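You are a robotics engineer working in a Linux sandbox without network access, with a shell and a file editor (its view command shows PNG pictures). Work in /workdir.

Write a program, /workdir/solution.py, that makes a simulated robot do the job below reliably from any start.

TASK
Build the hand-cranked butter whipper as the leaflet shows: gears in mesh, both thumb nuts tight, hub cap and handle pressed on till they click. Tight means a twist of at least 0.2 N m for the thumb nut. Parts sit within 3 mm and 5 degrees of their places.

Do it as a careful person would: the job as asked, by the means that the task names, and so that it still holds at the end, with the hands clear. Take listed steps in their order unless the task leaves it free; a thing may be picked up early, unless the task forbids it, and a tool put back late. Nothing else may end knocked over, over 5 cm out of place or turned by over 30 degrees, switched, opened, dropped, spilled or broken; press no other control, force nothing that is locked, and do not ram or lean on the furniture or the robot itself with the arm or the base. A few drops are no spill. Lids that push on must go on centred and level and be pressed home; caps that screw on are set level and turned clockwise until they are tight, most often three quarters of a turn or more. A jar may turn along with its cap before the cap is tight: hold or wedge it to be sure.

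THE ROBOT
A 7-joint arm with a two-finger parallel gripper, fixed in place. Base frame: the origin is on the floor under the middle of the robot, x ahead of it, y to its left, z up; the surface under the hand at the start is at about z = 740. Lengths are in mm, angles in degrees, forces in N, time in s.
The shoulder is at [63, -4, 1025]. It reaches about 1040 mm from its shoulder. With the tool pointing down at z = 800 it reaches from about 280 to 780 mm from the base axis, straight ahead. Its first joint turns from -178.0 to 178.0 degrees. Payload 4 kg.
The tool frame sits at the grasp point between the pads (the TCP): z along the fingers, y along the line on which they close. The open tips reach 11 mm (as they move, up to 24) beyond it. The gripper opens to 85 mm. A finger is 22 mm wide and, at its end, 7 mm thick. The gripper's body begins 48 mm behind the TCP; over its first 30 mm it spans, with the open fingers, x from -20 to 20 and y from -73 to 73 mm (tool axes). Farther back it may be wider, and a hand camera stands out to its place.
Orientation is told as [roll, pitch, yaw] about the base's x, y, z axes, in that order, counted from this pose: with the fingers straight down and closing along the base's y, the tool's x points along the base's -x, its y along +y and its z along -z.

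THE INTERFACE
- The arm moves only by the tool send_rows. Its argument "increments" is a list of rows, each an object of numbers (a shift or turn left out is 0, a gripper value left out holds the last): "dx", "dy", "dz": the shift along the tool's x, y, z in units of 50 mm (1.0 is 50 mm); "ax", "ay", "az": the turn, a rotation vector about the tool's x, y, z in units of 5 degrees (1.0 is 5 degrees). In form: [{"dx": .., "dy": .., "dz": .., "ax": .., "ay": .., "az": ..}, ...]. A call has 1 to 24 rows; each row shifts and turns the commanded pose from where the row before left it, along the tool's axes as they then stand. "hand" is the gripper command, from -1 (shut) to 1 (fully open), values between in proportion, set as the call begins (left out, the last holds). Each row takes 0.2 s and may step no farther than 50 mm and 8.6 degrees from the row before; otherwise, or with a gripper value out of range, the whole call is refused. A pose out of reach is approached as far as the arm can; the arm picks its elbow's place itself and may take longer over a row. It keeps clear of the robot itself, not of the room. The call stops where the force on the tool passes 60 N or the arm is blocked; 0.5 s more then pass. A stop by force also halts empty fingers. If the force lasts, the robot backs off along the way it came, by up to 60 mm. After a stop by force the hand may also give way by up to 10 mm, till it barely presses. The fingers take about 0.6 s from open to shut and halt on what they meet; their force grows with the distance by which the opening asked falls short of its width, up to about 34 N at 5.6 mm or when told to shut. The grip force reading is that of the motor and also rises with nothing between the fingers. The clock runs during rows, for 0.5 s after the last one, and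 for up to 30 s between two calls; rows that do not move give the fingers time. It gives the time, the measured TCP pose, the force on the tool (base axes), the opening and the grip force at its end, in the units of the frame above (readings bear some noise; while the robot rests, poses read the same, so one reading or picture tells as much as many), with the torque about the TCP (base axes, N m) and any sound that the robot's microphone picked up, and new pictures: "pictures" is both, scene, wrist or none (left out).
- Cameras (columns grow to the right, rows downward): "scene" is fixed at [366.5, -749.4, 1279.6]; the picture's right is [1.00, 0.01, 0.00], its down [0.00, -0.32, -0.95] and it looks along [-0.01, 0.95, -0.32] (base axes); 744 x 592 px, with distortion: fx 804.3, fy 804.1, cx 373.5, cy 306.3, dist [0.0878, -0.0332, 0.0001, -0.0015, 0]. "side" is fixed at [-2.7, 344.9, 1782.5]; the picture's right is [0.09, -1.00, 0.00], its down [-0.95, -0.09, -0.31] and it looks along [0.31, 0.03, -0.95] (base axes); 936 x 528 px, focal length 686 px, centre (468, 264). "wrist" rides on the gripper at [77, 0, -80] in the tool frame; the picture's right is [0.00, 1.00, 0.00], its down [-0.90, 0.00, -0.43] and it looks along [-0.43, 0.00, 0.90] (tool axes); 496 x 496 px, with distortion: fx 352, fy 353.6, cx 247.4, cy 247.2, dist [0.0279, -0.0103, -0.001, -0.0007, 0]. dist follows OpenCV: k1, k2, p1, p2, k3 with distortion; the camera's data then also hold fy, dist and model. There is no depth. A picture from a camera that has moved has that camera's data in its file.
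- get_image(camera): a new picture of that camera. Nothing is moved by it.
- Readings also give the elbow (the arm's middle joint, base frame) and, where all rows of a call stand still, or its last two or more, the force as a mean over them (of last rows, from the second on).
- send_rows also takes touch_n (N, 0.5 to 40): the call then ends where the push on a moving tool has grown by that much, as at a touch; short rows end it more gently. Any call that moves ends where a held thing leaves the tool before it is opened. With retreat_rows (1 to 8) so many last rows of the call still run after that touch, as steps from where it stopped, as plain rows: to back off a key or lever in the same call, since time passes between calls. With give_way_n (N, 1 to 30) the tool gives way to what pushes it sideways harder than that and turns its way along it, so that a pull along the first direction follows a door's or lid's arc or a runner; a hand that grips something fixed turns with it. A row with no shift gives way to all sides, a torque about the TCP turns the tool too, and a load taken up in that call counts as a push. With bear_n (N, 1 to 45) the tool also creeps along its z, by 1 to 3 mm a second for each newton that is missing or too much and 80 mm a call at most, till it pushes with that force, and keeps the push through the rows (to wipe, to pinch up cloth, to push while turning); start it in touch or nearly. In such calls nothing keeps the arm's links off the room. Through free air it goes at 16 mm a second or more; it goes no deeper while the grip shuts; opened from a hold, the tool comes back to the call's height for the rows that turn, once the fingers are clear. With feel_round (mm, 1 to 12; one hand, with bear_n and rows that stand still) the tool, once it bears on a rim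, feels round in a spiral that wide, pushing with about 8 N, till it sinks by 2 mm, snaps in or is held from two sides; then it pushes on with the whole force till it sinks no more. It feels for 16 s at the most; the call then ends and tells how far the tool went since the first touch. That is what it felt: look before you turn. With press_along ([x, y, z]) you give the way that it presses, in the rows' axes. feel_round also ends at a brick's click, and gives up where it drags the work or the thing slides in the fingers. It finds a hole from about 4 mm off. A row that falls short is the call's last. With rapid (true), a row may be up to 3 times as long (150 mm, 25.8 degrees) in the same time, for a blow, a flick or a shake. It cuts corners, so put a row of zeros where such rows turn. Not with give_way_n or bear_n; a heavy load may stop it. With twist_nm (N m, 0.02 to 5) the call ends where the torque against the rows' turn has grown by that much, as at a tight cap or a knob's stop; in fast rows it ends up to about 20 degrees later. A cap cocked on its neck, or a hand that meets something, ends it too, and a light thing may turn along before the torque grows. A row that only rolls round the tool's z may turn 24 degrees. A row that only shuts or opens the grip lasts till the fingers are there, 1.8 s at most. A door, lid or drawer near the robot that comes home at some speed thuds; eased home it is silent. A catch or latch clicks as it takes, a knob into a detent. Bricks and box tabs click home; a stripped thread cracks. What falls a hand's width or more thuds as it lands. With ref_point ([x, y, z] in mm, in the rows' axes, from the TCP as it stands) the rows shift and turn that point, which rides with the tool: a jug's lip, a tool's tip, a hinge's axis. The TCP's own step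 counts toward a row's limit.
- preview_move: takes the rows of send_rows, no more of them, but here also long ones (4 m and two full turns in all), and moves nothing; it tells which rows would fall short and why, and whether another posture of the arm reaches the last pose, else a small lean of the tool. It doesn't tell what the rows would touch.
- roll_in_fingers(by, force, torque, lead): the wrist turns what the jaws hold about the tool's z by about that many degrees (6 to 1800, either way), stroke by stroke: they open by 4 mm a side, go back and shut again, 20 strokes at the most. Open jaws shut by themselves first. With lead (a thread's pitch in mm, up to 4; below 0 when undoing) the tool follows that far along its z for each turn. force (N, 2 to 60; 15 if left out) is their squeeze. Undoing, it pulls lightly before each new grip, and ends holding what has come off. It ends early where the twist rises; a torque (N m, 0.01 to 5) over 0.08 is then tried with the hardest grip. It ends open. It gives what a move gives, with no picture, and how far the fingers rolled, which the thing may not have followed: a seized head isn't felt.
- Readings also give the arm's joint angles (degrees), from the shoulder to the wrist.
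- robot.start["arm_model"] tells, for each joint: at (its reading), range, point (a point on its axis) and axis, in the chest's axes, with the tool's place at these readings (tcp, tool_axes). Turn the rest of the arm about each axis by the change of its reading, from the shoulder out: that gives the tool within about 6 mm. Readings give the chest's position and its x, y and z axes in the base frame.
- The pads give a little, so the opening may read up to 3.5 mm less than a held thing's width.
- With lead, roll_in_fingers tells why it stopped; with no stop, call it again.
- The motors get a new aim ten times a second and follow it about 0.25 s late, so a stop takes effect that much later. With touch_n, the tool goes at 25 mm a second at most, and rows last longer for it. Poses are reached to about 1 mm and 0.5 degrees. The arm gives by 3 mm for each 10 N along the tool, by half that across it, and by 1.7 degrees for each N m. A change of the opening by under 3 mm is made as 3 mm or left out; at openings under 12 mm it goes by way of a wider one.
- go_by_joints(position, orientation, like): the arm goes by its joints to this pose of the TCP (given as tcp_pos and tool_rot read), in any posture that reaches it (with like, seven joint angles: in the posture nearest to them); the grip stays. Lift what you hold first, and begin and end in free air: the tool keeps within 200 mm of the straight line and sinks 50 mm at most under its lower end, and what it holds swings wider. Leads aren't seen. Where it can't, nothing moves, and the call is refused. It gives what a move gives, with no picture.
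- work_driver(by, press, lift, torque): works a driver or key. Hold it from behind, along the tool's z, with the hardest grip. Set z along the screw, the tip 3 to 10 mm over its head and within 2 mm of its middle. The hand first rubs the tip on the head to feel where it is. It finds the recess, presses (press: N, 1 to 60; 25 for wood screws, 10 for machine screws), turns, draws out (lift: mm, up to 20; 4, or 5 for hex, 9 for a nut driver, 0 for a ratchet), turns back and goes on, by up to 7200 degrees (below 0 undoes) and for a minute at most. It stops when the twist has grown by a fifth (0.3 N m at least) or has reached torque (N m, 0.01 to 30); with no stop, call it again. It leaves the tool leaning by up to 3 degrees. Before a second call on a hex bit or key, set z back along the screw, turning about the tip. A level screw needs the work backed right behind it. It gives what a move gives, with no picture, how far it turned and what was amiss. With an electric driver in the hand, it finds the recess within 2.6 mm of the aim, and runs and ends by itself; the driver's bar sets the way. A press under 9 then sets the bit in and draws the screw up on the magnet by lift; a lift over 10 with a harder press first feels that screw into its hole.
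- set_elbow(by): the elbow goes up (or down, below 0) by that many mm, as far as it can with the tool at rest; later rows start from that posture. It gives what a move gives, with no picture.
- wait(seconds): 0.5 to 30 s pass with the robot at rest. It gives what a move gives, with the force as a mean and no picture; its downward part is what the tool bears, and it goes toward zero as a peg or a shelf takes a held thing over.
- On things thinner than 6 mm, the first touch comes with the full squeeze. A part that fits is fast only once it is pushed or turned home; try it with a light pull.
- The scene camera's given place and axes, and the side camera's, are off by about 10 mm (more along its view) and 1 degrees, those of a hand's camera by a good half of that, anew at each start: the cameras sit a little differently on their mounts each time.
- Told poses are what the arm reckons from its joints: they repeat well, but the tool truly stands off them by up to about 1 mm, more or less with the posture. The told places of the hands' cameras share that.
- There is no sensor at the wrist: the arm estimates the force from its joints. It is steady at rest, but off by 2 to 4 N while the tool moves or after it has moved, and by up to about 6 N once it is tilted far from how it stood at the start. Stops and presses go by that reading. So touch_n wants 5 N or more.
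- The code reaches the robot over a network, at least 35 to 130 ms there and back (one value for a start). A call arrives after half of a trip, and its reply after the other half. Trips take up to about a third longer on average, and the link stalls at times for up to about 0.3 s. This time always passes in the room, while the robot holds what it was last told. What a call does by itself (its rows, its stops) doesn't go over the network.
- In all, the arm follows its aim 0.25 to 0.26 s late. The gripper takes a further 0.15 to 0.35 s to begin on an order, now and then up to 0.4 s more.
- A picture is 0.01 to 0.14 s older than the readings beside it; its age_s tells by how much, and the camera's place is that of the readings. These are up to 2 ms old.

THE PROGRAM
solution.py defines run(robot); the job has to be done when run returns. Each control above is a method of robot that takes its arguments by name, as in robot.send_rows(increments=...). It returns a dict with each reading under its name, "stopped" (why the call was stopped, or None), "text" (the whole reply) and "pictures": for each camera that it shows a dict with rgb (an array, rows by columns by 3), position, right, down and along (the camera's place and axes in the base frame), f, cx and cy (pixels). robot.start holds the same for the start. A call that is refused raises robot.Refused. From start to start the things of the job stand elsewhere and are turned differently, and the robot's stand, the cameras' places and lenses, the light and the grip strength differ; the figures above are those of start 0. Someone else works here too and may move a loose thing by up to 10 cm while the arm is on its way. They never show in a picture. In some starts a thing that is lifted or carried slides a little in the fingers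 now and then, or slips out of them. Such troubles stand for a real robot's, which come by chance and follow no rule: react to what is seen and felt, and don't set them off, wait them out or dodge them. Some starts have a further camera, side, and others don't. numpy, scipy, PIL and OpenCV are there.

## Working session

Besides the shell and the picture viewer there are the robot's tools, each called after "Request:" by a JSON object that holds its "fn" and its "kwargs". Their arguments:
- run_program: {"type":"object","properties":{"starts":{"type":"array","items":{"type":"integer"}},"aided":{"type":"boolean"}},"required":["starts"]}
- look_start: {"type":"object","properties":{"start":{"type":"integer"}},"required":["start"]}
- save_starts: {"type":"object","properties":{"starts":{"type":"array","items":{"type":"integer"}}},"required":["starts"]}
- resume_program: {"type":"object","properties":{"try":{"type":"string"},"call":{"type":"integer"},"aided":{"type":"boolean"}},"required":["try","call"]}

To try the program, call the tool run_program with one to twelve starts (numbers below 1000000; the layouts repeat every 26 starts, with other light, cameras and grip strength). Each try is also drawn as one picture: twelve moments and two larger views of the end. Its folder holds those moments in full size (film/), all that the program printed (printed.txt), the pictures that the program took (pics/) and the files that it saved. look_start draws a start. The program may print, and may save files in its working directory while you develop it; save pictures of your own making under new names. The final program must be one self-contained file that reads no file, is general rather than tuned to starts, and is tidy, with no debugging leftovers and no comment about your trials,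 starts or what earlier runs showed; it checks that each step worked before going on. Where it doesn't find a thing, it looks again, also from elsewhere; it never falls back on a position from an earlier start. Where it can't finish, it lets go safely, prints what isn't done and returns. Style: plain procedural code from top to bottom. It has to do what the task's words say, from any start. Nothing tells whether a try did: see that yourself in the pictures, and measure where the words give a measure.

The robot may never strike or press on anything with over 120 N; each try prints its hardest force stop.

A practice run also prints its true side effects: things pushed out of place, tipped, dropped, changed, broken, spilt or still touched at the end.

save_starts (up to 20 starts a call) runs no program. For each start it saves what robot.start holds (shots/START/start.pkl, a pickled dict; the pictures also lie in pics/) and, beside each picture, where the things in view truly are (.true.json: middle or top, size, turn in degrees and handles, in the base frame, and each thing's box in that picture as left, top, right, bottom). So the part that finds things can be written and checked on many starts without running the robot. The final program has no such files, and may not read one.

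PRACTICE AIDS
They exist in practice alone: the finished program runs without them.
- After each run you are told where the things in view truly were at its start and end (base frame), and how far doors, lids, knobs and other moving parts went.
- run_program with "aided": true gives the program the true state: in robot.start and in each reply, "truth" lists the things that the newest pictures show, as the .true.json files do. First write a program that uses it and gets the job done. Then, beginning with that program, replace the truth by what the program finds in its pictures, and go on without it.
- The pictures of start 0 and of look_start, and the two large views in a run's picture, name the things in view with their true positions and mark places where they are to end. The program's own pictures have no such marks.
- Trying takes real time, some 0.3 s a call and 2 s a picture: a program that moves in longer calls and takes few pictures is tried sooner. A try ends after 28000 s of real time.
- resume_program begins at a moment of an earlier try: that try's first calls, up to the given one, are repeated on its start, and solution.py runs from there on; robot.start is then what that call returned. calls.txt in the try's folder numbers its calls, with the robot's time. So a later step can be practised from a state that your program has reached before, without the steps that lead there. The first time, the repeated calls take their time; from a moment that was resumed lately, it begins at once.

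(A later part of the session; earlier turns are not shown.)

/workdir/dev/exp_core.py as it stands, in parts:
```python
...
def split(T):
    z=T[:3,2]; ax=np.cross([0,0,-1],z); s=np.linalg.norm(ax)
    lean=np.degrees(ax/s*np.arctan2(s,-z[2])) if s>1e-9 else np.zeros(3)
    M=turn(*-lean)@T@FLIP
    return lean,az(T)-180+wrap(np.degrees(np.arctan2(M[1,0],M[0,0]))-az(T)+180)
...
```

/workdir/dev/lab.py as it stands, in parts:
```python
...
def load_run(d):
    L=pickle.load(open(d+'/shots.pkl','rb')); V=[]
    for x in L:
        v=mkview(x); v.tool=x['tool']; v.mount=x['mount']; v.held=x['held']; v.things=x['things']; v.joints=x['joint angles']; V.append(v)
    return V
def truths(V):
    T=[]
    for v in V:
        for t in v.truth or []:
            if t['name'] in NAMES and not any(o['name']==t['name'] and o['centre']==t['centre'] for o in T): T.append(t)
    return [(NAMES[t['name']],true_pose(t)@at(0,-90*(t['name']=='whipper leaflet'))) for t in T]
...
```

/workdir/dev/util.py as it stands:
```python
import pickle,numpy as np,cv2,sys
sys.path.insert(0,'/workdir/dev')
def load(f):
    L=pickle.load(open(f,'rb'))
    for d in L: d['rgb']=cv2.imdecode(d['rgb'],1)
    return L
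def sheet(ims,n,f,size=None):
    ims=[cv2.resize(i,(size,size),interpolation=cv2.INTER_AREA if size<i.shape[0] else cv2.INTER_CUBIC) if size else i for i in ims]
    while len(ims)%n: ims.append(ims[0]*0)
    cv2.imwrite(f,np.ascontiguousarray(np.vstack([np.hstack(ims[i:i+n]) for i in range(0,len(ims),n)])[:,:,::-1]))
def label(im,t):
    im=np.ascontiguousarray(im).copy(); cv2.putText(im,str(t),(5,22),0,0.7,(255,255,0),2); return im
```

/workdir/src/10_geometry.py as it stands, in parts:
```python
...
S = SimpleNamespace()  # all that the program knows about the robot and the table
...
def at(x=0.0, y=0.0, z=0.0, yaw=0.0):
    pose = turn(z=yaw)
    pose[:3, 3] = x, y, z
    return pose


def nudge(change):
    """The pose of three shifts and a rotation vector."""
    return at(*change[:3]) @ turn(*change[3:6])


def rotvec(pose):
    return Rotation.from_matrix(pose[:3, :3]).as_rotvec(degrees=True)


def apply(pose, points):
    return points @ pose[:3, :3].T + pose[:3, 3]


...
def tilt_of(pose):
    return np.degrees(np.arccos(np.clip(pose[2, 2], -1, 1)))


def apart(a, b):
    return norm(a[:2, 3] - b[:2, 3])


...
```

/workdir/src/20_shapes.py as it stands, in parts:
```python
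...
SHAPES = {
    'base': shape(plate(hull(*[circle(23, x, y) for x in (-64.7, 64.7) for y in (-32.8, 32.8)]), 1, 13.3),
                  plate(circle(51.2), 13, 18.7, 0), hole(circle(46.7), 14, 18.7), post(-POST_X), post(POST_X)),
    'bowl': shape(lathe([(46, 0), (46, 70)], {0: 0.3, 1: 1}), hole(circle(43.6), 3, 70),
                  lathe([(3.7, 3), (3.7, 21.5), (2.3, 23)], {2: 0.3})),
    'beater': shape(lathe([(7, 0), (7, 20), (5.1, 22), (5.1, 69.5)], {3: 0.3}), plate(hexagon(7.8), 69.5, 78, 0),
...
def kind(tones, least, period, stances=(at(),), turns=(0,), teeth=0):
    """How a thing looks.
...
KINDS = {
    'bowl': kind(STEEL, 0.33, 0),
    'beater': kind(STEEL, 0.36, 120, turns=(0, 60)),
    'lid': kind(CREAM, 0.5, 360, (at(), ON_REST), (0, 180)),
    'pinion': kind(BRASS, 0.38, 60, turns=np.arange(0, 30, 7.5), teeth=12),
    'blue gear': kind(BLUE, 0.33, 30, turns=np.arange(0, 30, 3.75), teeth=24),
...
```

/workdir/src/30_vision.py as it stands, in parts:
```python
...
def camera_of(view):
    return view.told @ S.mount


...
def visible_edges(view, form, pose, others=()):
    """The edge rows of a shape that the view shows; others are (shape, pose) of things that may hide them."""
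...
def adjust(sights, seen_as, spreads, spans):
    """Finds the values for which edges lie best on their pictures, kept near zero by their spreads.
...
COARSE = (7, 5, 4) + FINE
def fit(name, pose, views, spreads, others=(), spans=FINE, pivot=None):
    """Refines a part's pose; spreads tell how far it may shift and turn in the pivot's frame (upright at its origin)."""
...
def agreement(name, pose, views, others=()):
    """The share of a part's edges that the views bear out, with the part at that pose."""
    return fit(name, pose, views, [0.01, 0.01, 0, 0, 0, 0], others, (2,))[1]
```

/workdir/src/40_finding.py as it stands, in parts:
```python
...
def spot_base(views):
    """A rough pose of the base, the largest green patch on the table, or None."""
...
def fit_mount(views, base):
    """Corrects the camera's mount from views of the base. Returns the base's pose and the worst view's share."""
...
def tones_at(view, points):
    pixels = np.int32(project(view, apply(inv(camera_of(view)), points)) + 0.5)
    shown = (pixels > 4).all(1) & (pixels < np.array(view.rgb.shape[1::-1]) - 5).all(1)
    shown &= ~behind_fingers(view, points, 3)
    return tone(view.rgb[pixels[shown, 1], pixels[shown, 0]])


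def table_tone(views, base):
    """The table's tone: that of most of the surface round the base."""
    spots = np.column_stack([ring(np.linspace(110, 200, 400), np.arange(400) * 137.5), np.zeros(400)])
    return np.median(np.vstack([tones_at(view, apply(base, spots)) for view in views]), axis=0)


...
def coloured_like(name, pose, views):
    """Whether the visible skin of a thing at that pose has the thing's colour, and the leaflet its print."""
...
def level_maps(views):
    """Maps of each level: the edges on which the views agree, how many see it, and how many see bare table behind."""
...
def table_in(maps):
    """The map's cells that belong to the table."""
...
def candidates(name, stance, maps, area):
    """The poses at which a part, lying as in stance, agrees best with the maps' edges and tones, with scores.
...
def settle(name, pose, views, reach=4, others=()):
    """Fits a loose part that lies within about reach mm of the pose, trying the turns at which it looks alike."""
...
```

View /workdir/start0/pics/000_scene.png

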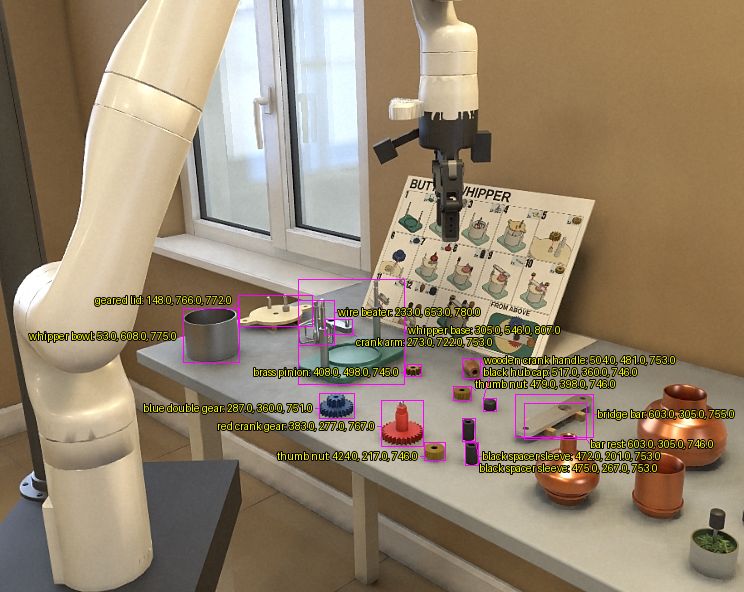

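```bash
cd /workdir && cat dev/lab.py dev/ov.py dev/show.py; cat tmp/s11.py; cat tmp/p1.py
```

```text
import sys,glob,pickle,time; sys.path.insert(0,'/workdir/dev')
for f in sorted(glob.glob('/workdir/src/*.py')): exec(compile(open(f).read(),f,'exec'))
from util import sheet,label
np.set_printoptions(precision=2,suppress=True,linewidth=170)
def mkview(d):
    p=dict(d); p['rgb']=cv2.imdecode(d['rgb'],1)
    v=view_of(dict(pictures={'wrist':p},tcp_pos=d['tcp_pos'],tool_rot=d['tool_rot'],finger_gap=d['finger_gap'])); v.tag=d.get('tag'); v.truth=d.get('truth'); v.raw=p['rgb']; return v
def views(f):
    L=pickle.load(open(f,'rb'))
    if isinstance(L,dict): L=L['shots']
    return [mkview(d) for d in L]
def overlay(v,items,others=(),z=3,size=None,centre=None,fingers=False):
    im=cv2.resize(np.clip(255*(v.rgb/255)**0.8,0,255).astype(np.uint8),None,fx=z,fy=z,interpolation=cv2.INTER_CUBIC); allp=[]
    for form,pose in items:
        rows=visible_edges(v,SHAPES[form] if isinstance(form,str) else form,pose,others)
        px=project(v,apply(inv(camera_of(v))@pose,rows[:,:3])); allp.append(px)
        for p,w in zip(px,rows[:,9]): cv2.circle(im,tuple(np.round(((p+0.5)*z-0.5)*16).astype(int).tolist()),14,(0,255,255) if w>0.8 else (255,0,255),-1,cv2.LINE_AA,4)
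    if fingers:
        u,w=np.meshgrid(np.arange(496),np.arange(496)); d=np.stack([(u-v.lens[0,2])/v.lens[0,0],(w-v.lens[1,2])/v.lens[1,1],u*0+1.],-1).reshape(-1,3)*400
        m=behind_fingers(v,apply(camera_of(v),d),0).reshape(496,496).astype(np.uint8)
        cv2.drawContours(im,cv2.findContours(cv2.resize(m,None,fx=z,fy=z),cv2.RETR_LIST,cv2.CHAIN_APPROX_NONE)[0],-1,(255,255,0),1)
    if size:
        allp=np.vstack(allp) if allp else np.zeros((0,2))
        c=(np.array(centre) if centre is not None else (allp.min(0)+allp.max(0))/2 if len(allp) else np.array([248,248]))*z
        im=cv2.getRectSubPix(im,(size,size),(float(round(c[0]))-.5,float(round(c[1]))-.5))
    return im
S.tried_in_vain=[]
NAMES={'whipper base':'base','whipper bowl':'bowl','geared lid':'lid','bridge bar':'bar','wire beater':'beater','brass pinion':'pinion','blue double gear':'blue gear','red crank gear':'red gear','crank arm':'crank','black spacer sleeve':'sleeve','thumb nut':'nut','black hub cap':'cap','wooden crank handle':'handle','whipper leaflet':'leaflet'}
def true_pose(t):
    n=NAMES[t['name']]; c=t['centre']; z=c[2]-t['size'][2]/2
    if n=='handle' and t['tilt']>45: return at(c[0],c[1],c[2]-13,t['yaw'])@LYING['handle']
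    if abs(z-740)<1: z=740
    P=at(c[0],c[1],z,t['yaw'])
    return P@at(-22) if n=='crank' else P@at(4,0) if n=='beater' else P
X0=nudge([1.7,-0.79,10.75,-0.61,-0.54,0.14])
def load_run(d):
    L=pickle.load(open(d+'/shots.pkl','rb')); V=[]
    for x in L:
        v=mkview(x); v.tool=x['tool']; v.mount=x['mount']; v.held=x['held']; v.things=x['things']; v.joints=x['joint angles']; V.append(v)
    return V
def truths(V):
    T=[]
    for v in V:
        for t in v.truth or []:
            if t['name'] in NAMES and not any(o['name']==t['name'] and o['centre']==t['centre'] for o in T): T.append(t)
    return [(NAMES[t['name']],true_pose(t)@at(0,-90*(t['name']=='whipper leaflet'))) for t in T]
def dbg(*a): pass
exec(open('/workdir/dev/lab.py').read())
# ov.py RUN idx.. : overlay of what the program believes AFTER that picture (next shot's state) -> tmp/a.jpg
V=load_run('/workdir/runs/'+sys.argv[1]); ims=[]; z=2
for a in sys.argv[2:]:
    raw=a.endswith('r'); i=int(a.rstrip('r')); v=V[i]; w=V[min(i+1,len(V)-1)]; S.mount=w.mount
    items=[(n,p) for n,p,b in w.things if n!='leaflet' and not(v.held and n==v.held[0] and not b)]
    if v.held: items.append((v.held[0],v.tool@(w.held[1] if w.held else v.held[1])))
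    im=overlay(v,[] if raw else items,[(SHAPES[n],p) for n,p in items],z)
    ims.append(label(im,f'{i} {v.tag}'))
sheet(ims,2,'/workdir/tmp/a.jpg')
import sys; sys.path.insert(0,'/workdir/dev')
from util import *
L=load(sys.argv[1]+'/shots.pkl'); a=int(sys.argv[2]) if len(sys.argv)>2 else 0; b=int(sys.argv[3]) if len(sys.argv)>3 else a+16
print(len(L)); sheet([label(d['rgb'],f"{i} {d['tag']}") for i,d in list(enumerate(L))[a:b]],4,'/workdir/tmp/a.jpg')
exec(open('/workdir/dev/lab.py').read())
for f in sys.argv[1:]:
    A=load_run(f); V=A[:14]; T=truths(A[:19]); t0=time.time()
    S.mount=np.eye(4); S.calibrated=False; S.things=[]
    base,sh=fit_mount(A[14:19],spot_base(A[14:19])); S.calibrated=True
    S.table_tone=table_tone(V,base); maps=level_maps(V); S.table=table_in(maps); txt=[]
    for name in KINDS:
        if name in('base','leaflet'): continue
        P=[p for n,p in T if n==name]; tr=[]; fa=[]
        for st in KINDS[name].stances:
          for k,(p,sc) in enumerate(candidates(name,st,maps,4 if name in('lid','bar') else 10)):
            W=[v for v in V if len(tones_at(v,apply(p,SHAPES[name].skin[::200])))]
            if W and coloured_like(name,p,W):
                q,s=settle(name,p,W); d=min(apart(q,t) for t in P)
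                other=min(apart(q,t) for n,t in T)<30
                (tr if d<4 else [] if other else fa).append((round(float(s),2),len(W),k,round(sc,2)))
        tr.sort(reverse=True); fa.sort(reverse=True)
        txt.append(f"{name[:5]} "+'/'.join(f'{s:.2f}v{w}r{k}' for s,w,k,c in tr[:len(P)])+(f" F{fa[0][0]:.2f}v{fa[0][1]}" if fa and fa[0][0]>.25 else '')+(' MISSING' if len(tr)<len(P) else ''))
    print(f[-2:],' | '.join(txt),flush=True)
exec(open('/workdir/dev/lab.py').read())
sys.path.insert(0,'/workdir/tmp'); from tr import truth
LOG=[]
def dbg(*a): LOG.append(a)
def audit(poses,name):
    rows=rows_for(poses); t=''
    st=max(50*norm([r['dx'],r['dy'],r['dz']]) for r in rows); an=max(5*norm([r['ax'],r['ay'],r['az']]) for r in rows)
    if st>49 or an>8.5: t+=f' ROW{st:.0f}/{an:.1f}'
    pts=hand_points(S.held.gap if S.held else 40)
    if S.held: pts=np.vstack([pts,apply(S.held.grip,SHAPES[S.held.name].skin[::10])])
    tree=obstacles_of([x for x in S.things if x is not S.held]); c=[tree.query(apply(p,pts),distance_upper_bound=30)[0].min() for p in poses]
    A=[arm_for(p) for p in poses]
    if min(c[:-3] or [99])<6: t+=f' clear{min(c[:-3]):.0f}'
    if max(abs(a.roll) for a in A)>172: t+=' roll%.0f'%max(abs(a.roll) for a in A)
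    if max(a.bend for a in A)>115: t+=' bend%.0f'%max(a.bend for a in A)
    if min(a.stretch for a in A)<270 or max(a.stretch for a in A)>731: t+=' stretch'
    if len(poses)>70: t+=f' n{len(poses)}'
    return f' <{name}{t}>' if t else ''
def move(p,rise):
    th=p.thing; above=raised(th.pose@p.grasp,ABOVE_PART); t=audit(route(above),th.name+' go')
    S.aim=raised(th.pose@p.grasp,35); S.held=th; th.grip=inv(p.grasp); th.gap=p.width
    P=carrying(raised(p.seat@p.grasp,rise)); t+=audit(P,th.name); H.append((len(P),np.mean([(q@th.grip)[2,3]-TABLE for q in P]),max((q@th.grip)[2,3]-TABLE for q in P)))
    S.held=None; S.aim=vantage(azimuth(S.base.pose), radius(S.base.pose) - 30, TABLE + 225); th.pose=p.seat; S.aim=within_reach(S.aim)
    return t
for s in map(int,sys.argv[1:]):
    T=[(NAMES[t['name']],true_pose(t)) for t in truth(s) if t['name'] in NAMES]; H=[]
    S.things=[SimpleNamespace(name=n,pose=p@at(0,-90,2) if n=='leaflet' else p,built=n=='base',lost=False) for n,p in T]; S.held=None
    S.base=built('base'); S.foreign=cKDTree([[0,0,0]]); S.aim=vantage(0,400); txt=''; t0=time.time(); S.free_table=np.ones(MAP_SIZE[::-1],bool)
    for st in STEPS:
        P=[choose_grasp(t,seats(st),st.rise) for t in S.things if t.name==st.name and not t.built]
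        if not P:
            txt+=f' {st.name}:none'; S.things.append(SimpleNamespace(name=st.name,pose=seats(st)[0][0],built=True)); continue
        p=min(P,key=lambda p:p.cost)
        if p.cost>150:
            t1=time.time(); d=choose_grasp(p.thing,stopovers(p),25); txt+=f' [{st.name} {p.cost:.0f} detour {d.cost:.0f} tilt{tilt_of(d.seat):.0f} {time.time()-t1:.0f}s]'
            txt+=move(d,25); p=choose_grasp(p.thing,seats(st),st.rise)
        if p.cost>70: txt+=f" [{st.name} {p.cost:.0f}]"
        txt+=move(p,st.rise); p.thing.built=True
        if st.name=='lid' and abs(wrap(yaw_of(p.seat)-yaw_of(S.base.pose)))>90: S.base.pose=S.base.pose@turn(z=180)
        if st.name=='nut': p.thing.pose=raised(p.seat,-7.3)
    print(s%26,txt,np.mean(H,0).round(),flush=True)
```

```bash
cd /workdir && for r in runs/031_* runs/030_*; do echo $r $(grep -h "calibration\|survey, missing" $r/log.txt | cut -c1-90 | tr '\n' '|'); done; time python tmp/s6.py runs/031_start90
```

```text
runs/031_start100 20 calibration 0.5 [-1.7 0.1 1.6] [ 0.4 -0.4 -0.6]|20 survey, missing []|
runs/031_start102 21 calibration 0.46 [ 3.4 2.1 14. ] [-0. 0.1 -0.1]|21 survey, missing ['leaflet']|
runs/031_start103 20 calibration 0.59 [2.5 0.3 9.6] [0.1 0.4 0. ]|20 survey, missing []|
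runs/031_start79 19 calibration 0.46 [ 0.4 -0.1 3.2] [-0.2 -0.3 0.2]|19 survey, missing []|
runs/031_start83 20 calibration 0.51 [ 4.6 2.6 -1.6] [ 0.1 0.2 -0.1]|20 survey, missing []|
runs/031_start87 21 calibration 0.48 [ 2.8 -0.1 -5.8] [ 0.4 -0. 0.2]|21 survey, missing []|
runs/031_start89 19 calibration 0.6 [-0.6 3.9 3.5] [0.5 0.3 0.2]|19 survey, missing []|
runs/031_start90 21 calibration 0.45 [-0.2 2.6 -3.8] [ 0.3 0.3 -0.4]|21 survey, missing ['bowl', 'sleeve', 'sleeve', 'nut', 'nut']|35 survey, missing ['sleeve', 'sleeve', 'nut']|49 survey, missing ['sleeve', 'sleeve', 'nut']|
runs/030_start63 20 calibration 0.5 [-2.7 -5.5 -4.1] [-0. -0.1 0.3]|20 survey, missing []|
runs/030_start64 21 calibration 0.51 [ 0.7 -1. 2.6] [0.2 0.5 0.2]|21 survey, missing []|
runs/030_start73 20 calibration 0.57 [ 0.9 -2.8 8.3] [ 0.5 0.7 -0.2]|20 survey, missing []|
runs/030_start74 21 calibration 0.54 [-0.9 0.5 7.7] [-0.2 0.2 -0. ]|21 survey, missing []|
runs/030_start76 20 calibration 0.48 [ 2.1 -4.3 6.6] [-0.2 -0.3 0.5]|20 survey, missing []|
runs/030_start77 20 calibration 0.5 [-0.4 1.9 -3.9] [-0. -0.2 0.1]|20 survey, missing ['crank']|34 survey, missing ['crank']|48 survey, missing ['crank']|
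runs/031_start90 0.45 left ['bowl', 'sleeve', 'sleeve', 'nut', 'nut']  [leaflet d13 dz4 yaw0] 28s
maxrss MB 723
real	0m31.184s
user	0m32.525s
sys	0m1.793s
```

```bash
cd /workdir && python dev/show.py runs/031_start90 0 20
```

```text
161
```

View /workdir/tmp/a.jpg

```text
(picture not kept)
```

View /workdir/tmp/map90.png

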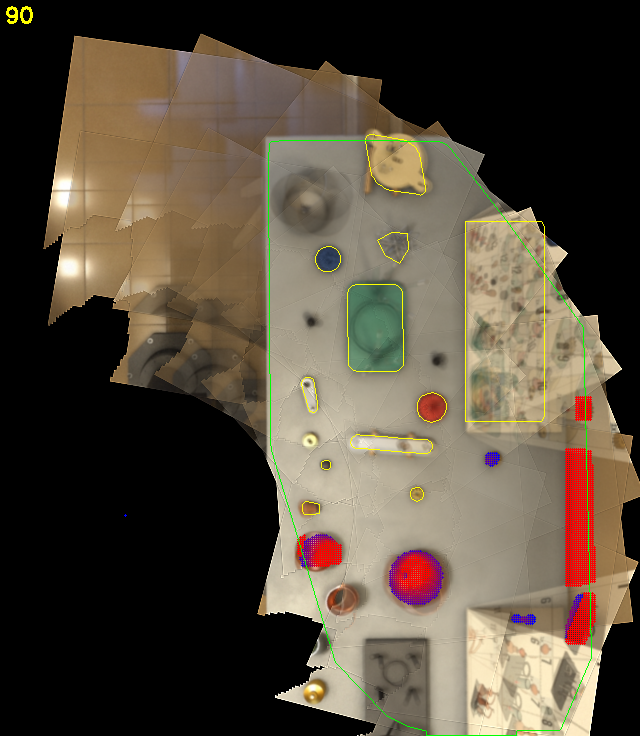

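```bash
cd /workdir && nproc && free -m && cat > tmp/s12.py <<'EOF'
exec(open('/workdir/dev/lab.py').read())
for f in sys.argv[1:]:
    A=load_run(f)[:19]; V=A[:14]; T=truths(A[:19]); t0=time.time()
    S.mount=np.eye(4); S.calibrated=False; S.things=[]
    base,sh=fit_mount(A[14:19],spot_base(A[14:19])); S.calibrated=True
    S.table_tone=table_tone(V,base); maps=level_maps(V); S.table=table_in(maps); txt=[]
    far=agreement('base',base,V)
    for name in KINDS:
        if name in('base','leaflet'): continue
        P=[p for n,p in T if n==name]; tr=[]; fa=[]
        for st in KINDS[name].stances:
          for k,(p,sc) in enumerate(candidates(name,st,maps,S.table)):
            W=[v for v in V if len(tones_at(v,apply(p,SHAPES[name].skin[::200])))]
            d0=min(apart(p,t) for t in P) if P else 99
            if W and coloured_like(name,p,W):
                q,s=settle(name,p,W); d=min(apart(q,t)+9*(abs(tilt_of(q)-tilt_of(t))>45) for t in P) if P else 99
                other=min(apart(q,t) for n,t in T)<30
                (tr if d<4 else [] if other else fa).append((round(float(s),2),len(W),k,round(sc,2),tilt_of(q)>45,q[:2,3].round()))
            elif d0<4 and tilt_of(p)<45: txt.append(f'({name} colour)')
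        tr.sort(reverse=True,key=lambda a:a[0]); fa.sort(reverse=True,key=lambda a:a[0])
        txt.append(f"{name[:4]} "+'/'.join(f'{a[0]:.2f}' for a in tr[:len(P)])+(f" F{fa[0][0]:.2f}v{fa[0][1]}{'L'*int(fa[0][4])}" if fa and fa[0][0]>.25 else '')+(' MISSING' if len(tr)<len(P) else ''))
    print(f.split('start')[1],f'base {sh:.2f} {far:.2f}',' | '.join(txt),flush=True)
EOF
ls -d runs/03[01]_* | xargs -n 4 -P 4 python tmp/s12.py
```

```text
2
               total        used        free      shared  buff/cache   available
Mem:            3984         330        3309          13         574        3653
Swap:              0           0           0
89 base 0.60 0.53 bowl 0.52 F0.27v7 | beat 0.65 | lid 0.85 | pini 0.66 F0.27v5 | blue 0.62 | red  0.61 | slee 0.70/0.70 F0.46v6L | bar 0.79 F0.51v7 | nut 0.75/0.69 F0.41v3 | cran 0.65 | cap 0.71 F0.43v4L | hand 0.60 F0.39v6L
76 base 0.48 0.49 bowl 0.44 | beat 0.52 F0.28v2 | lid 0.80 | pini 0.57 | blue 0.52 | red  0.53 | slee 0.77/0.74 F0.45v3L | bar 0.74 F0.43v7 | nut 0.72/0.72 F0.43v3L | cran 0.57 | cap 0.73 F0.39v5L | hand 0.58 F0.26v6L
63 base 0.50 0.50 bowl 0.44 | beat 0.62 | lid 0.83 | pini 0.68 F0.26v5 | blue 0.56 | red  0.57 | slee 0.84/0.83 F0.46v3L | bar 0.80 F0.47v7 | nut 0.79/0.77 F0.40v5L | cran 0.54 | cap 0.81 F0.43v2L | hand 0.61 F0.36v7L
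103 base 0.59 0.62 bowl 0.61 | beat 0.72 | lid 0.88 F0.37v3 | pini 0.82 F0.29v3 | blue 0.75 | red  0.78 | slee 0.91/0.90 F0.46v2L | bar 0.88 F0.58v7 | nut 0.88/0.87 F0.40v3L | cran 0.85 | cap 0.87 F0.40v2L | hand 0.75 F0.37v6L
77 base 0.50 0.50 bowl 0.44 | beat 0.51 | lid 0.76 | pini 0.56 F0.26v5 | blue 0.51 | red  0.54 | slee 0.74/0.73 F0.40v2L | bar 0.71 F0.47v7 | nut 0.76/0.71 F0.50v2 | cran 0.50 | cap 0.76 F0.37v2L | hand 0.60
90 base 0.45 0.36 bowl 0.32 | beat 0.43 | lid 0.60 | pini 0.52 | blue 0.36 | red  0.39 | slee 0.48/0.48 F0.37v3L | bar 0.62 F0.44v3 | (nut colour) | nut 0.51 F0.38v4L MISSING | cran 0.53 F0.28v2 | cap 0.70 F0.38v3L | hand 0.57 F0.34v4L
64 base 0.51 0.54 bowl 0.45 | beat 0.63 | lid 0.78 | pini 0.78 | blue 0.63 | red  0.64 | slee 0.79/0.76 F0.45v3 | bar 0.82 F0.47v3 | nut 0.79/0.78 F0.46v4L | cran 0.76 | cap 0.77 F0.39v2L | hand 0.72 F0.35v4L
79 base 0.46 0.57 bowl 0.48 | beat 0.57 | lid 0.79 | pini 0.71 F0.27v6 | blue 0.61 | red  0.62 | slee 0.81/0.81 F0.49v7L | bar 0.77 F0.47v9 | nut 0.78/0.77 F0.41v6L | cran 0.66 | cap 0.81 F0.41v2L | hand 0.62 F0.36v3
100 base 0.50 0.52 bowl 0.55 | beat 0.61 F0.26v3 | lid 0.85 | pini 0.71 F0.27v3 | blue 0.63 | red  0.62 | slee 0.86/0.85 F0.55v5L | bar 0.81 F0.45v6 | nut 0.83/0.79 F0.48v2 | cran 0.75 F0.34v4 | cap 0.80 F0.40v5L | hand 0.66 F0.27v7
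73 base 0.57 0.58 bowl 0.51 F0.26v4 | beat 0.65 | lid 0.80 | pini 0.73 F0.26v2 | blue 0.70 | red  0.65 | slee 0.80/0.78 F0.42v3L | bar 0.84 F0.50v7 | nut 0.87/0.85 F0.47v3 | cran 0.69 | cap 0.79 F0.42v3 | hand 0.66 F0.26v4
83 base 0.51 0.56 bowl 0.46 F0.27v5 | beat 0.60 | lid 0.79 F0.26v4 | pini 0.75 | blue 0.66 | red  0.64 | slee 0.87/0.87 F0.43v7L | bar 0.83 F0.53v6 | nut 0.81/0.81 F0.45v2 | cran 0.66 | cap 0.82 F0.35v3 | hand 0.73 F0.28v3L
102 base 0.46 0.46 bowl 0.44 | beat 0.48 | lid 0.74 | pini 0.55 F0.28v3 | blue 0.52 | red  0.56 | slee 0.73/0.72 F0.38v4L | bar 0.64 F0.43v4 | nut 0.71/0.71 F0.42v3L | cran 0.58 | cap 0.72 F0.39v3L | hand 0.60 F0.27v7L
74 base 0.54 0.56 bowl 0.43 F0.26v6 | beat 0.62 F0.27v3 | lid 0.83 | pini 0.74 F0.28v3 | blue 0.69 | red  0.65 | slee 0.88/0.81 F0.47v3L | bar 0.83 F0.47v5 | nut 0.80/0.76 F0.50v2 | cran 0.72 | cap 0.82 F0.43v3L | hand 0.67 F0.34v7L
87 base 0.48 0.53 bowl 0.51 | beat 0.62 | lid 0.82 | pini 0.74 F0.27v3 | blue 0.61 | red  0.58 | slee 0.84/0.81 F0.40v3L | bar 0.82 F0.54v7 | nut 0.79/0.78 F0.42v3L | cran 0.66 | cap 0.80 F0.39v5L | hand 0.66 F0.29v7
```

```bash
cd /workdir && cat > tmp/s13.py <<'EOF'
exec(open('/workdir/dev/lab.py').read())
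for f in sys.argv[1:]:
    A=load_run(f)[:19]; V=A[:14]; T=[(n,p) for n,p in truths(A[:19]) if n not in('leaflet','beater')]
    S.mount=np.eye(4); S.calibrated=False; S.things=[]
    base,sh=fit_mount(A[14:19],spot_base(A[14:19])); S.calibrated=True
    print(f,'mount',S.mount[:3,3],rotvec(S.mount),'base err',(base-[p for n,p in T if n=='base'][0])[:3,3])
    for i,v in enumerate(A):
        E=[(v,visible_edges(v,SHAPES[n],p)) for n,p in T]
        def run(sp,spans): return adjust(lambda x:E,lambda x:[inv(camera_of(v)@nudge(x))@p for n,p in T],sp,spans)
        a=run([0,0,.01,0,0,0],(2,))[1]; x,b=run([0,0,2,.5,.5,.3],COARSE)
        print(i,sum(len(e[1]) for e in E),round(a,2),round(b,2),x[2:], A[i].joints)
EOF
python tmp/s13.py runs/031_start90 runs/031_start102
```

```text
runs/031_start90 mount [-0.17  2.56 -3.76] [ 0.25  0.28 -0.43] base err [-0.07 -0.01  0.  ]
0 544 0.27 0.48 [-0.49 -0.07 -0.12  0.4 ] [56.4, 0.4, -23.5, 111.4, 0.5, 43.2, -0.1]
1 1170 0.33 0.56 [ 0.18 -0.04 -0.08  0.48] [46.0, 0.2, -14.4, 111.2, -0.4, 43.9, 0.9]
2 1855 0.45 0.57 [-0.08  0.03 -0.07  0.43] [36.2, -0.3, -5.6, 111.8, 0.0, 43.6, 0.1]
3 1983 0.45 0.6 [-0.35 -0.02 -0.05  0.5 ] [26.1, -0.7, 3.5, 112.1, -0.4, 43.4, 0.6]
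4 1100 0.47 0.67 [-0.99 -0.03 -0.06  0.53] [16.1, -0.8, 12.4, 112.2, -0.1, 43.8, 0.3]
5 372 0.28 0.58 [-0.35 -0.01 -0.07  0.5 ] [6.2, -1.3, 21.3, 112.6, 0.6, 43.5, -0.3]
6 0 0.0 0.0 [0. 0. 0. 0.] [-2.6, 21.2, 32.0, 81.1, -16.5, 56.2, 12.8]
7 251 0.35 0.63 [-0.35 -0.   -0.13  0.41] [8.4, 20.8, 25.9, 80.5, -13.1, 56.2, 10.0]
8 798 0.43 0.67 [-0.18  0.   -0.06  0.39] [19.4, 20.3, 19.6, 80.5, -9.7, 55.5, 7.2]
9 1302 0.42 0.59 [-0.38 -0.01 -0.06  0.42] [31.6, 20.2, 15.6, 80.1, -7.7, 55.6, 5.7]
10 1660 0.39 0.59 [-0.68 -0.01 -0.11  0.39] [42.2, 19.9, 9.1, 80.1, -4.5, 55.3, 3.3]
11 1768 0.39 0.53 [ 0.09 -0.02 -0.1   0.42] [52.9, 20.0, 2.9, 79.9, -1.4, 55.2, 0.9]
12 1283 0.36 0.57 [ 0.54  0.   -0.09  0.47] [64.8, 20.1, -1.4, 79.8, 0.4, 55.2, 0.1]
13 514 0.27 0.46 [-0.24 -0.12 -0.13  0.31] [75.5, 20.1, -7.8, 80.1, 4.0, 54.6, -2.7]
14 1644 0.44 0.62 [-0.78 -0.05 -0.11  0.34] [54.5, 41.7, 29.7, 64.0, -19.9, 78.9, -102.0]
15 1581 0.43 0.58 [-0.35 -0.07 -0.12  0.35] [47.2, 40.4, 13.6, 63.2, -8.7, 77.4, -34.3]
16 1841 0.43 0.64 [-0.03 -0.03 -0.13  0.45] [37.6, 40.5, -5.8, 62.8, 3.9, 76.8, 37.5]
17 1491 0.5 0.61 [-0.6  -0.03 -0.05  0.43] [30.1, 42.2, -22.1, 62.4, 15.0, 77.9, 105.4]
18 1599 0.41 0.59 [-0.51 -0.02 -0.03  0.4 ] [42.7, 20.9, 3.1, 101.1, -2.5, 33.0, 2.4]
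runs/031_start102 mount [ 3.36  2.07 13.97] [-0.05  0.11 -0.07] base err [-1.32  0.73  0.  ]
0 1069 0.45 0.51 [ 0.39  0.11 -0.04 -0.03] [29.5, 1.2, -50.3, 110.3, 1.0, 43.9, -0.4]
1 1596 0.53 0.53 [0.23 0.03 0.01 0.02] [20.1, 0.9, -40.4, 110.8, 0.3, 43.5, 0.4]
2 1530 0.51 0.59 [ 0.77  0.13  0.07 -0.02] [10.8, 0.5, -30.6, 110.9, -0.2, 43.7, 0.4]
3 927 0.37 0.61 [-1.34  0.09  0.2   0.02] [1.6, 0.3, -20.8, 111.2, -0.6, 43.8, 1.0]
4 484 0.4 0.63 [-0.64  0.25  0.16 -0.17] [-7.4, 0.0, -11.0, 111.6, -0.3, 43.6, 0.7]
5 41 0.31 0.78 [-0.03  0.19  0.17  0.04] [-16.4, -0.6, -1.1, 112.1, -0.2, 43.3, 0.5]
6 0 0.0 0.0 [0. 0. 0. 0.] [-22.8, 20.2, 2.0, 79.8, -1.0, 55.3, 0.9]
7 31 0.37 0.56 [-0.11 -0.15 -0.11 -0.02] [-11.4, 20.2, -3.2, 80.0, 1.5, 54.7, -1.1]
8 475 0.38 0.6 [-0.11  0.16  0.18 -0.14] [0.4, 20.6, -8.3, 79.4, 4.4, 55.4, -3.4]
9 1241 0.37 0.58 [-0.67  0.18  0.17 -0.1 ] [11.8, 20.8, -13.4, 79.7, 7.0, 55.0, -5.1]
10 1702 0.37 0.59 [ 0.93  0.14  0.19 -0.01] [23.6, 21.2, -18.3, 79.6, 9.8, 55.3, -7.4]
11 1562 0.45 0.55 [-0.03  0.13  0.1  -0.01] [35.5, 21.9, -23.2, 79.3, 12.6, 55.8, -9.1]
12 1540 0.4 0.57 [-0.5   0.04  0.2   0.04] [47.7, 22.6, -27.9, 78.9, 15.4, 56.5, -11.0]
13 1418 0.53 0.63 [0.99 0.12 0.04 0.01] [59.9, 23.4, -32.3, 78.9, 17.9, 56.9, -12.8]
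14 1206 0.3 0.55 [-0.34  0.21 -0.17  0.01] [54.7, 50.8, 3.2, 42.3, -2.6, 87.0, -113.6]
15 1364 0.35 0.56 [-0.24  0.18  0.21  0.03] [50.4, 51.6, -10.1, 41.5, 7.8, 87.6, -43.3]
16 1601 0.43 0.52 [ 0.99 -0.01  0.14 -0.05] [46.2, 52.6, -23.9, 41.8, 18.8, 88.1, 31.9]
17 1484 0.42 0.51 [ 1.5  -0.14 -0.12 -0.04] [42.7, 55.1, -37.6, 40.9, 30.1, 90.5, 102.5]
18 1250 0.34 0.56 [ 0.09  0.03  0.19 -0.2 ] [44.7, 29.3, -13.7, 88.5, 11.6, 38.4, -8.9]
```

```bash
cd /workdir && cat > tmp/s14.py <<'EOF'
exec(open('/workdir/dev/lab.py').read())
for f in sys.argv[1:]:
    A=load_run(f)[:19]; V=A[:14]; T=[(n,p) for n,p in truths(A[:19]) if n not in('leaflet','beater')]
    S.mount=np.eye(4); S.calibrated=False; S.things=[]
    base,sh=fit_mount(A[14:19],spot_base(A[14:19])); S.calibrated=True; mA=S.mount.copy()
    def refine(views,base):
        def placed(v): return base @ at(*v[6:])
        values,s = adjust(lambda v: [(w, visible_edges(w, SHAPES['base'], placed(v))) for w in views], lambda v: [inv(camera_of(w) @ nudge(v)) @ placed(v) for w in views], [3, 3, 3, 0.4, 0.4, 0.4, 3, 3, 0, 2], COARSE)
        S.mount=S.mount@nudge(values); return placed(values)
    b2=refine(A,base); b2=refine(A,b2); mB=S.mount.copy()
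    # truth-based
    for _ in range(2):
        E=[(v,visible_edges(v,SHAPES[n],p)) for v in A for n,p in T]; P=[(v,p) for v in A for n,p in T]
        k=[i for i,e in enumerate(E) if len(e[1])>3]; E=[E[i] for i in k]; P=[P[i] for i in k]
        x,s=adjust(lambda x:E,lambda x:[inv(camera_of(v)@nudge(x))@at(*x[6:8])@p for v,p in P],[3,3,3,.5,.5,.5,1,1],COARSE); S.mount=S.mount@nudge(x)
    mT=S.mount.copy(); out=[]
    for m,b in((mA,base),(mB,b2)):
        d=inv(mT)@m; S.mount=m
        sh=np.mean([fit(n,p,V,[2,2,.4,0,0,3])[1] for n,p in T if n in('sleeve','nut','cap','bowl','bar')])
        out.append(f'{d[:3,3]} {rotvec(d)} {sh:.2f}')
    print(f.split('start')[1],' | '.join(out),flush=True)
EOF
ls -d runs/03[01]_* | xargs -n 7 -P 2 python tmp/s14.py
```

```text
63 [-0.33 -0.38  0.16] [-0.05  0.05  0.04] 0.75 | [-0.42 -0.44  0.38] [-0.05  0.08 -0.05] 0.77
102 [-0.45 -0.88 -0.26] [-0.22  0.08  0.08] 0.66 | [-0.38 -0.13  0.24] [-0.04  0.09 -0.08] 0.69
103 [ 0.27  0.18 -0.35] [ 0.04 -0.05 -0.07] 0.84 | [-0.08 -0.19 -0.19] [-0.03  0.02 -0.03] 0.84
64 [-0.01  0.18  0.2 ] [ 0.07 -0.02  0.15] 0.74 | [ 0.01 -0.11  0.2 ] [-0.   -0.    0.05] 0.77
79 [-0.47 -1.37  0.11] [-0.24  0.08  0.02] 0.74 | [-0.96 -0.76  0.21] [-0.12  0.19 -0.03] 0.74
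73 [-0.94  0.1   0.15] [ 0.05  0.2  -0.13] 0.78 | [-0.47  0.11  0.15] [0.04 0.08 0.06] 0.81
83 [0.33 0.34 0.04] [ 0.09 -0.08 -0.03] 0.78 | [ 0.09 -0.31  0.05] [-0.04 -0.03  0.02] 0.77
74 [-0.22  0.19 -0.32] [ 0.03  0.05 -0.13] 0.76 | [ 0.04 -0.19 -0.19] [-0.04 -0.02 -0.04] 0.79
87 [ 0.05 -0.25  0.55] [-0.03  0.01 -0.13] 0.76 | [-0.28 -0.32  0.7 ] [-0.04  0.05  0.06] 0.79
76 [-0.13 -0.41  0.31] [-0.06 -0.    0.16] 0.69 | [ 0.02 -0.23  0.2 ] [-0.04 -0.02  0.04] 0.73
89 [-1.19 -0.35  0.22] [-0.06  0.17  0.3 ] 0.69 | [-0.91 -0.41  0.34] [-0.06  0.16 -0.01] 0.82
77 [-0.91 -0.27  0.11] [-0.03  0.14  0.12] 0.69 | [-0.23 -0.15  0.2 ] [-0.01  0.02  0.02] 0.71
100 [ 0.16  0.06 -0.55] [ 0.03 -0.06 -0.02] 0.78 | [-0.18 -0.79 -0.39] [-0.13  0.02 -0.05] 0.79
90 [-0.54 -0.05  0.25] [ 0.02  0.17 -0.43] 0.53 | [0.12 0.16 0.44] [ 0.06 -0.03  0.03] 0.69
```

```bash
cd /workdir
cat > tmp/t1.py <<'EOF'
import sys,pickle
for r in sys.argv[1:]:
    L=pickle.load(open(r+'/shots.pkl','rb')); print(r); last=None
    for i,d in enumerate(L):
        b=[n for n,p,bt in d['things'] if bt]
        if 'bar' in b and d['truth']:
            T={t['name']:t for t in d['truth']}
            s=' '.join(f"{k.split()[1]}:{T[k]['centre']} t{T[k].get('tilt',0)} y{T[k]['yaw']}" for k in ('red crank gear','crank arm','black hub cap','wooden crank handle') if k in T and T[k]['centre'][2]>850 and not(d['held'] and d['held'][0] in k))
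            if s!=last and 'arm' in s and not d['held']: print('  ',i,s); last=s
            if d['held'] and d['held'][0]=='handle': print('     joints',d['joint angles'])
    print('   base',[ (t['centre'],t['yaw']) for t in L[-1]['truth'] if t['name']=='whipper base'], [t['centre'] for t in L[-1]['truth'] if 'nut' in t['name']])
print(L[-1]['truth'][3])
EOF
python tmp/t1.py runs/031_start{89,102,103,79,83,87,100}
```

```text
runs/031_start89
   86 crank:[351.0, 477.0, 870.0] t2 y71.0 arm:[368.0, 460.0, 891.0] t3 y-45.0
   91 crank:[351.0, 477.0, 870.0] t2 y71.0 arm:[368.0, 460.0, 891.0] t4 y-45.0 hub:[352.0, 476.0, 897.0] t2 y134.0
   92 crank:[351.0, 477.0, 870.0] t2 y71.0 arm:[368.0, 459.0, 891.0] t4 y-46.0 hub:[352.0, 476.0, 896.0] t2 y135.0
     joints [23.0, 57.7, -1.1, 60.8, -12.0, 44.1, -8.6]
     joints [6.9, 57.6, -25.0, 69.3, 1.6, 63.2, 65.6]
     joints [49.2, 69.3, -1.1, 49.6, 37.1, 92.5, 25.6]
     joints [29.2, 19.3, -22.6, 125.7, 16.4, -7.9, -3.9]
   101 crank:[351.0, 477.0, 870.0] t2 y72.0 arm:[368.0, 459.0, 891.0] t4 y-46.0 hub:[352.0, 476.0, 896.0] t2 y135.0 crank:[388.0, 439.0, 905.0] t4 y-95.0
   102 crank:[351.0, 477.0, 870.0] t2 y72.0 arm:[368.0, 460.0, 891.0] t4 y-46.0 hub:[352.0, 476.0, 896.0] t2 y135.0 crank:[388.0, 440.0, 904.0] t4 y-95.0
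   base [([333.0, 494.0, 807.0], -44.0)] [[382.0, 447.0, 868.0], [284.0, 541.0, 868.0]]
runs/031_start102
   81 crank:[427.0, 523.0, 870.0] t0 y6.0 arm:[403.0, 520.0, 891.0] t5 y-173.0
   86 crank:[427.0, 523.0, 870.0] t0 y6.0 arm:[404.0, 520.0, 891.0] t5 y-174.0 hub:[428.0, 523.0, 897.0] t0 y-170.0
   87 crank:[427.0, 522.0, 870.0] t2 y5.0 arm:[402.0, 520.0, 891.0] t4 y-174.0 hub:[426.0, 522.0, 896.0] t2 y-170.0
     joints [34.8, 37.7, -19.4, 111.4, -2.9, 16.2, -2.6]
     joints [30.2, 40.1, -0.8, 105.0, -12.6, 15.1, -20.7]
     joints [19.0, 66.2, -3.1, 47.4, -19.1, 91.1, -13.3]
     joints [62.3, 30.7, -11.2, 127.3, -39.7, -44.4, 20.5]
   96 crank:[427.0, 523.0, 870.0] t3 y6.0 arm:[402.0, 519.0, 891.0] t4 y-173.0 hub:[426.0, 522.0, 896.0] t3 y-170.0 crank:[375.0, 516.0, 905.0] t4 y-124.0
   97 crank:[427.0, 522.0, 870.0] t3 y6.0 arm:[402.0, 519.0, 890.0] t5 y-173.0 hub:[426.0, 522.0, 896.0] t3 y-170.0 crank:[375.0, 516.0, 903.0] t5 y-124.0
   base [([451.0, 525.0, 807.0], 7.0)] [[518.0, 533.0, 868.0], [383.0, 517.0, 868.0]]
runs/031_start103
   80 crank:[461.0, 552.0, 870.0] t1 y-158.0 arm:[480.0, 537.0, 891.0] t5 y-39.0
   85 crank:[461.0, 552.0, 870.0] t0 y-158.0 arm:[480.0, 537.0, 891.0] t5 y-39.0 hub:[461.0, 552.0, 897.0] t0 y125.0
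   86 crank:[462.0, 551.0, 870.0] t2 y-158.0 arm:[481.0, 536.0, 891.0] t4 y-38.0 hub:[462.0, 551.0, 896.0] t2 y125.0
     joints [27.1, 69.6, 12.0, 49.4, -37.1, 102.1, -10.7]
     joints [54.2, 43.9, 5.4, 96.2, 14.1, 15.6, 116.3]
     joints [47.3, 70.0, 35.8, 43.3, -19.0, 96.1, 2.8]
   98 crank:[462.0, 551.0, 870.0] t2 y-158.0 arm:[481.0, 536.0, 891.0] t4 y-38.0 hub:[462.0, 550.0, 896.0] t3 y125.0
     joints [60.3, 45.2, 27.2, 131.2, -5.6, -34.9, -5.8]
     joints [20.6, 56.2, -21.3, 53.7, -29.3, 71.7, -84.2]
   102 crank:[462.0, 551.0, 870.0] t3 y-158.0 arm:[481.0, 536.0, 891.0] t4 y-38.0 hub:[463.0, 551.0, 896.0] t3 y125.0 crank:[503.0, 519.0, 905.0] t4 y-28.0
   103 crank:[462.0, 551.0, 870.0] t3 y-158.0 arm:[481.0, 536.0, 890.0] t5 y-38.0 hub:[463.0, 551.0, 896.0] t3 y125.0 crank:[502.0, 519.0, 903.0] t5 y-27.0
   base [([443.0, 567.0, 807.0], -40.0)] [[391.0, 610.0, 868.0], [496.0, 524.0, 868.0]]
runs/031_start79
   87 crank:[309.0, 542.0, 870.0] t1 y159.0 arm:[328.0, 557.0, 891.0] t5 y40.0
   92 crank:[309.0, 541.0, 870.0] t0 y159.0 arm:[327.0, 557.0, 891.0] t5 y40.0 hub:[309.0, 542.0, 897.0] t0 y57.0
   93 crank:[309.0, 542.0, 870.0] t2 y159.0 arm:[328.0, 557.0, 891.0] t3 y40.0 hub:[310.0, 542.0, 896.0] t2 y57.0
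     joints [24.6, 43.9, 17.0, 130.3, -73.5, 60.1, -23.7]
     joints [61.7, 29.3, -16.0, 106.4, -94.8, -26.2, 79.0]
   98 crank:[309.0, 542.0, 870.0] t2 y160.0 arm:[328.0, 558.0, 891.0] t4 y40.0 hub:[310.0, 543.0, 896.0] t2 y58.0 crank:[349.0, 575.0, 905.0] t4 y-116.0
   99 crank:[309.0, 542.0, 870.0] t2 y159.0 arm:[328.0, 557.0, 891.0] t4 y40.0 hub:[310.0, 542.0, 896.0] t2 y57.0 crank:[349.0, 575.0, 904.0] t4 y-116.0
   base [([291.0, 526.0, 807.0], -137.0)] [[242.0, 479.0, 868.0], [341.0, 573.0, 868.0]]
runs/031_start83
   89 crank:[383.0, 566.0, 870.0] t1 y-49.0 arm:[400.0, 548.0, 891.0] t5 y-48.0
   94 crank:[383.0, 566.0, 870.0] t0 y-49.0 arm:[399.0, 548.0, 891.0] t5 y-49.0 hub:[383.0, 567.0, 897.0] t0 y133.0
   95 crank:[383.0, 566.0, 870.0] t2 y-49.0 arm:[400.0, 547.0, 891.0] t4 y-49.0 hub:[384.0, 565.0, 896.0] t2 y133.0
     joints [32.3, 55.8, 7.9, 72.1, -18.4, 84.1, 11.3]
     joints [18.5, 43.1, -50.2, 124.1, -23.0, -42.5, 45.4]
   100 crank:[383.0, 565.0, 870.0] t2 y-49.0 arm:[399.0, 547.0, 891.0] t4 y-48.0 hub:[384.0, 564.0, 896.0] t2 y133.0 crank:[417.0, 526.0, 905.0] t4 y-138.0
   101 crank:[383.0, 565.0, 870.0] t2 y-49.0 arm:[399.0, 547.0, 891.0] t4 y-49.0 hub:[384.0, 564.0, 896.0] t2 y133.0 crank:[417.0, 526.0, 904.0] t4 y-138.0
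   base [([367.0, 584.0, 807.0], -47.0)] [[321.0, 633.0, 868.0], [413.0, 534.0, 868.0]]
runs/031_start87
   85 crank:[423.0, 506.0, 870.0] t0 y-67.0 arm:[408.0, 487.0, 891.0] t4 y-128.0
   90 crank:[423.0, 506.0, 870.0] t0 y-67.0 arm:[409.0, 487.0, 891.0] t4 y-128.0 hub:[424.0, 506.0, 897.0] t0 y-180.0
   91 crank:[423.0, 505.0, 870.0] t3 y-68.0 arm:[407.0, 486.0, 891.0] t4 y-128.0 hub:[422.0, 504.0, 896.0] t3 y-180.0
     joints [24.1, 43.6, -4.7, 126.5, 0.6, -36.4, 23.9]
     joints [27.9, 54.8, -11.4, 53.9, -31.0, 91.6, -62.3]
     joints [27.8, 54.9, -11.3, 55.4, -31.1, 89.9, -61.6]
   97 crank:[423.0, 505.0, 870.0] t3 y-69.0 arm:[407.0, 487.0, 890.0] t5 y-130.0 hub:[422.0, 504.0, 896.0] t3 y178.0 crank:[388.0, 465.0, 904.0] t5 y-40.0
   98 crank:[423.0, 505.0, 870.0] t3 y-69.0 arm:[407.0, 487.0, 890.0] t5 y-130.0 hub:[422.0, 504.0, 896.0] t3 y178.0 crank:[389.0, 465.0, 903.0] t5 y-40.0
   base [([438.0, 523.0, 807.0], -128.0)] [[396.0, 470.0, 868.0], [480.0, 577.0, 868.0]]
runs/031_start100
   87 crank:[364.0, 592.0, 870.0] t2 y-137.0 arm:[347.0, 574.0, 891.0] t4 y-134.0
   92 crank:[365.0, 593.0, 870.0] t0 y-137.0 arm:[347.0, 576.0, 891.0] t4 y-136.0 hub:[365.0, 593.0, 897.0] t0 y-104.0
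   93 crank:[364.0, 592.0, 870.0] t2 y-136.0 arm:[346.0, 575.0, 891.0] t4 y-136.0 hub:[363.0, 591.0, 896.0] t3 y-104.0
     joints [31.5, 46.9, -23.7, 125.0, -6.0, -35.0, 6.0]
     joints [36.6, 57.3, -16.5, 50.0, -29.8, 87.1, -70.9]
   98 crank:[364.0, 592.0, 870.0] t2 y-136.0 arm:[346.0, 575.0, 891.0] t4 y-136.0 hub:[363.0, 591.0, 896.0] t3 y-104.0 crank:[326.0, 556.0, 905.0] t4 y-14.0
   99 crank:[364.0, 592.0, 870.0] t3 y-136.0 arm:[346.0, 575.0, 890.0] t4 y-136.0 hub:[363.0, 591.0, 896.0] t3 y-104.0 crank:[326.0, 556.0, 903.0] t4 y-15.0
   base [([380.0, 609.0, 807.0], -134.0)] [[333.0, 560.0, 868.0], [427.0, 659.0, 868.0]]
{'name': 'bridge bar', 'centre': [380.0, 609.0, 859.0], 'size': [164.0, 28.0, 6.0], 'yaw': -134.0, 'tilt': 0, 'foot_top_z': [856.0, 862.0]}
```

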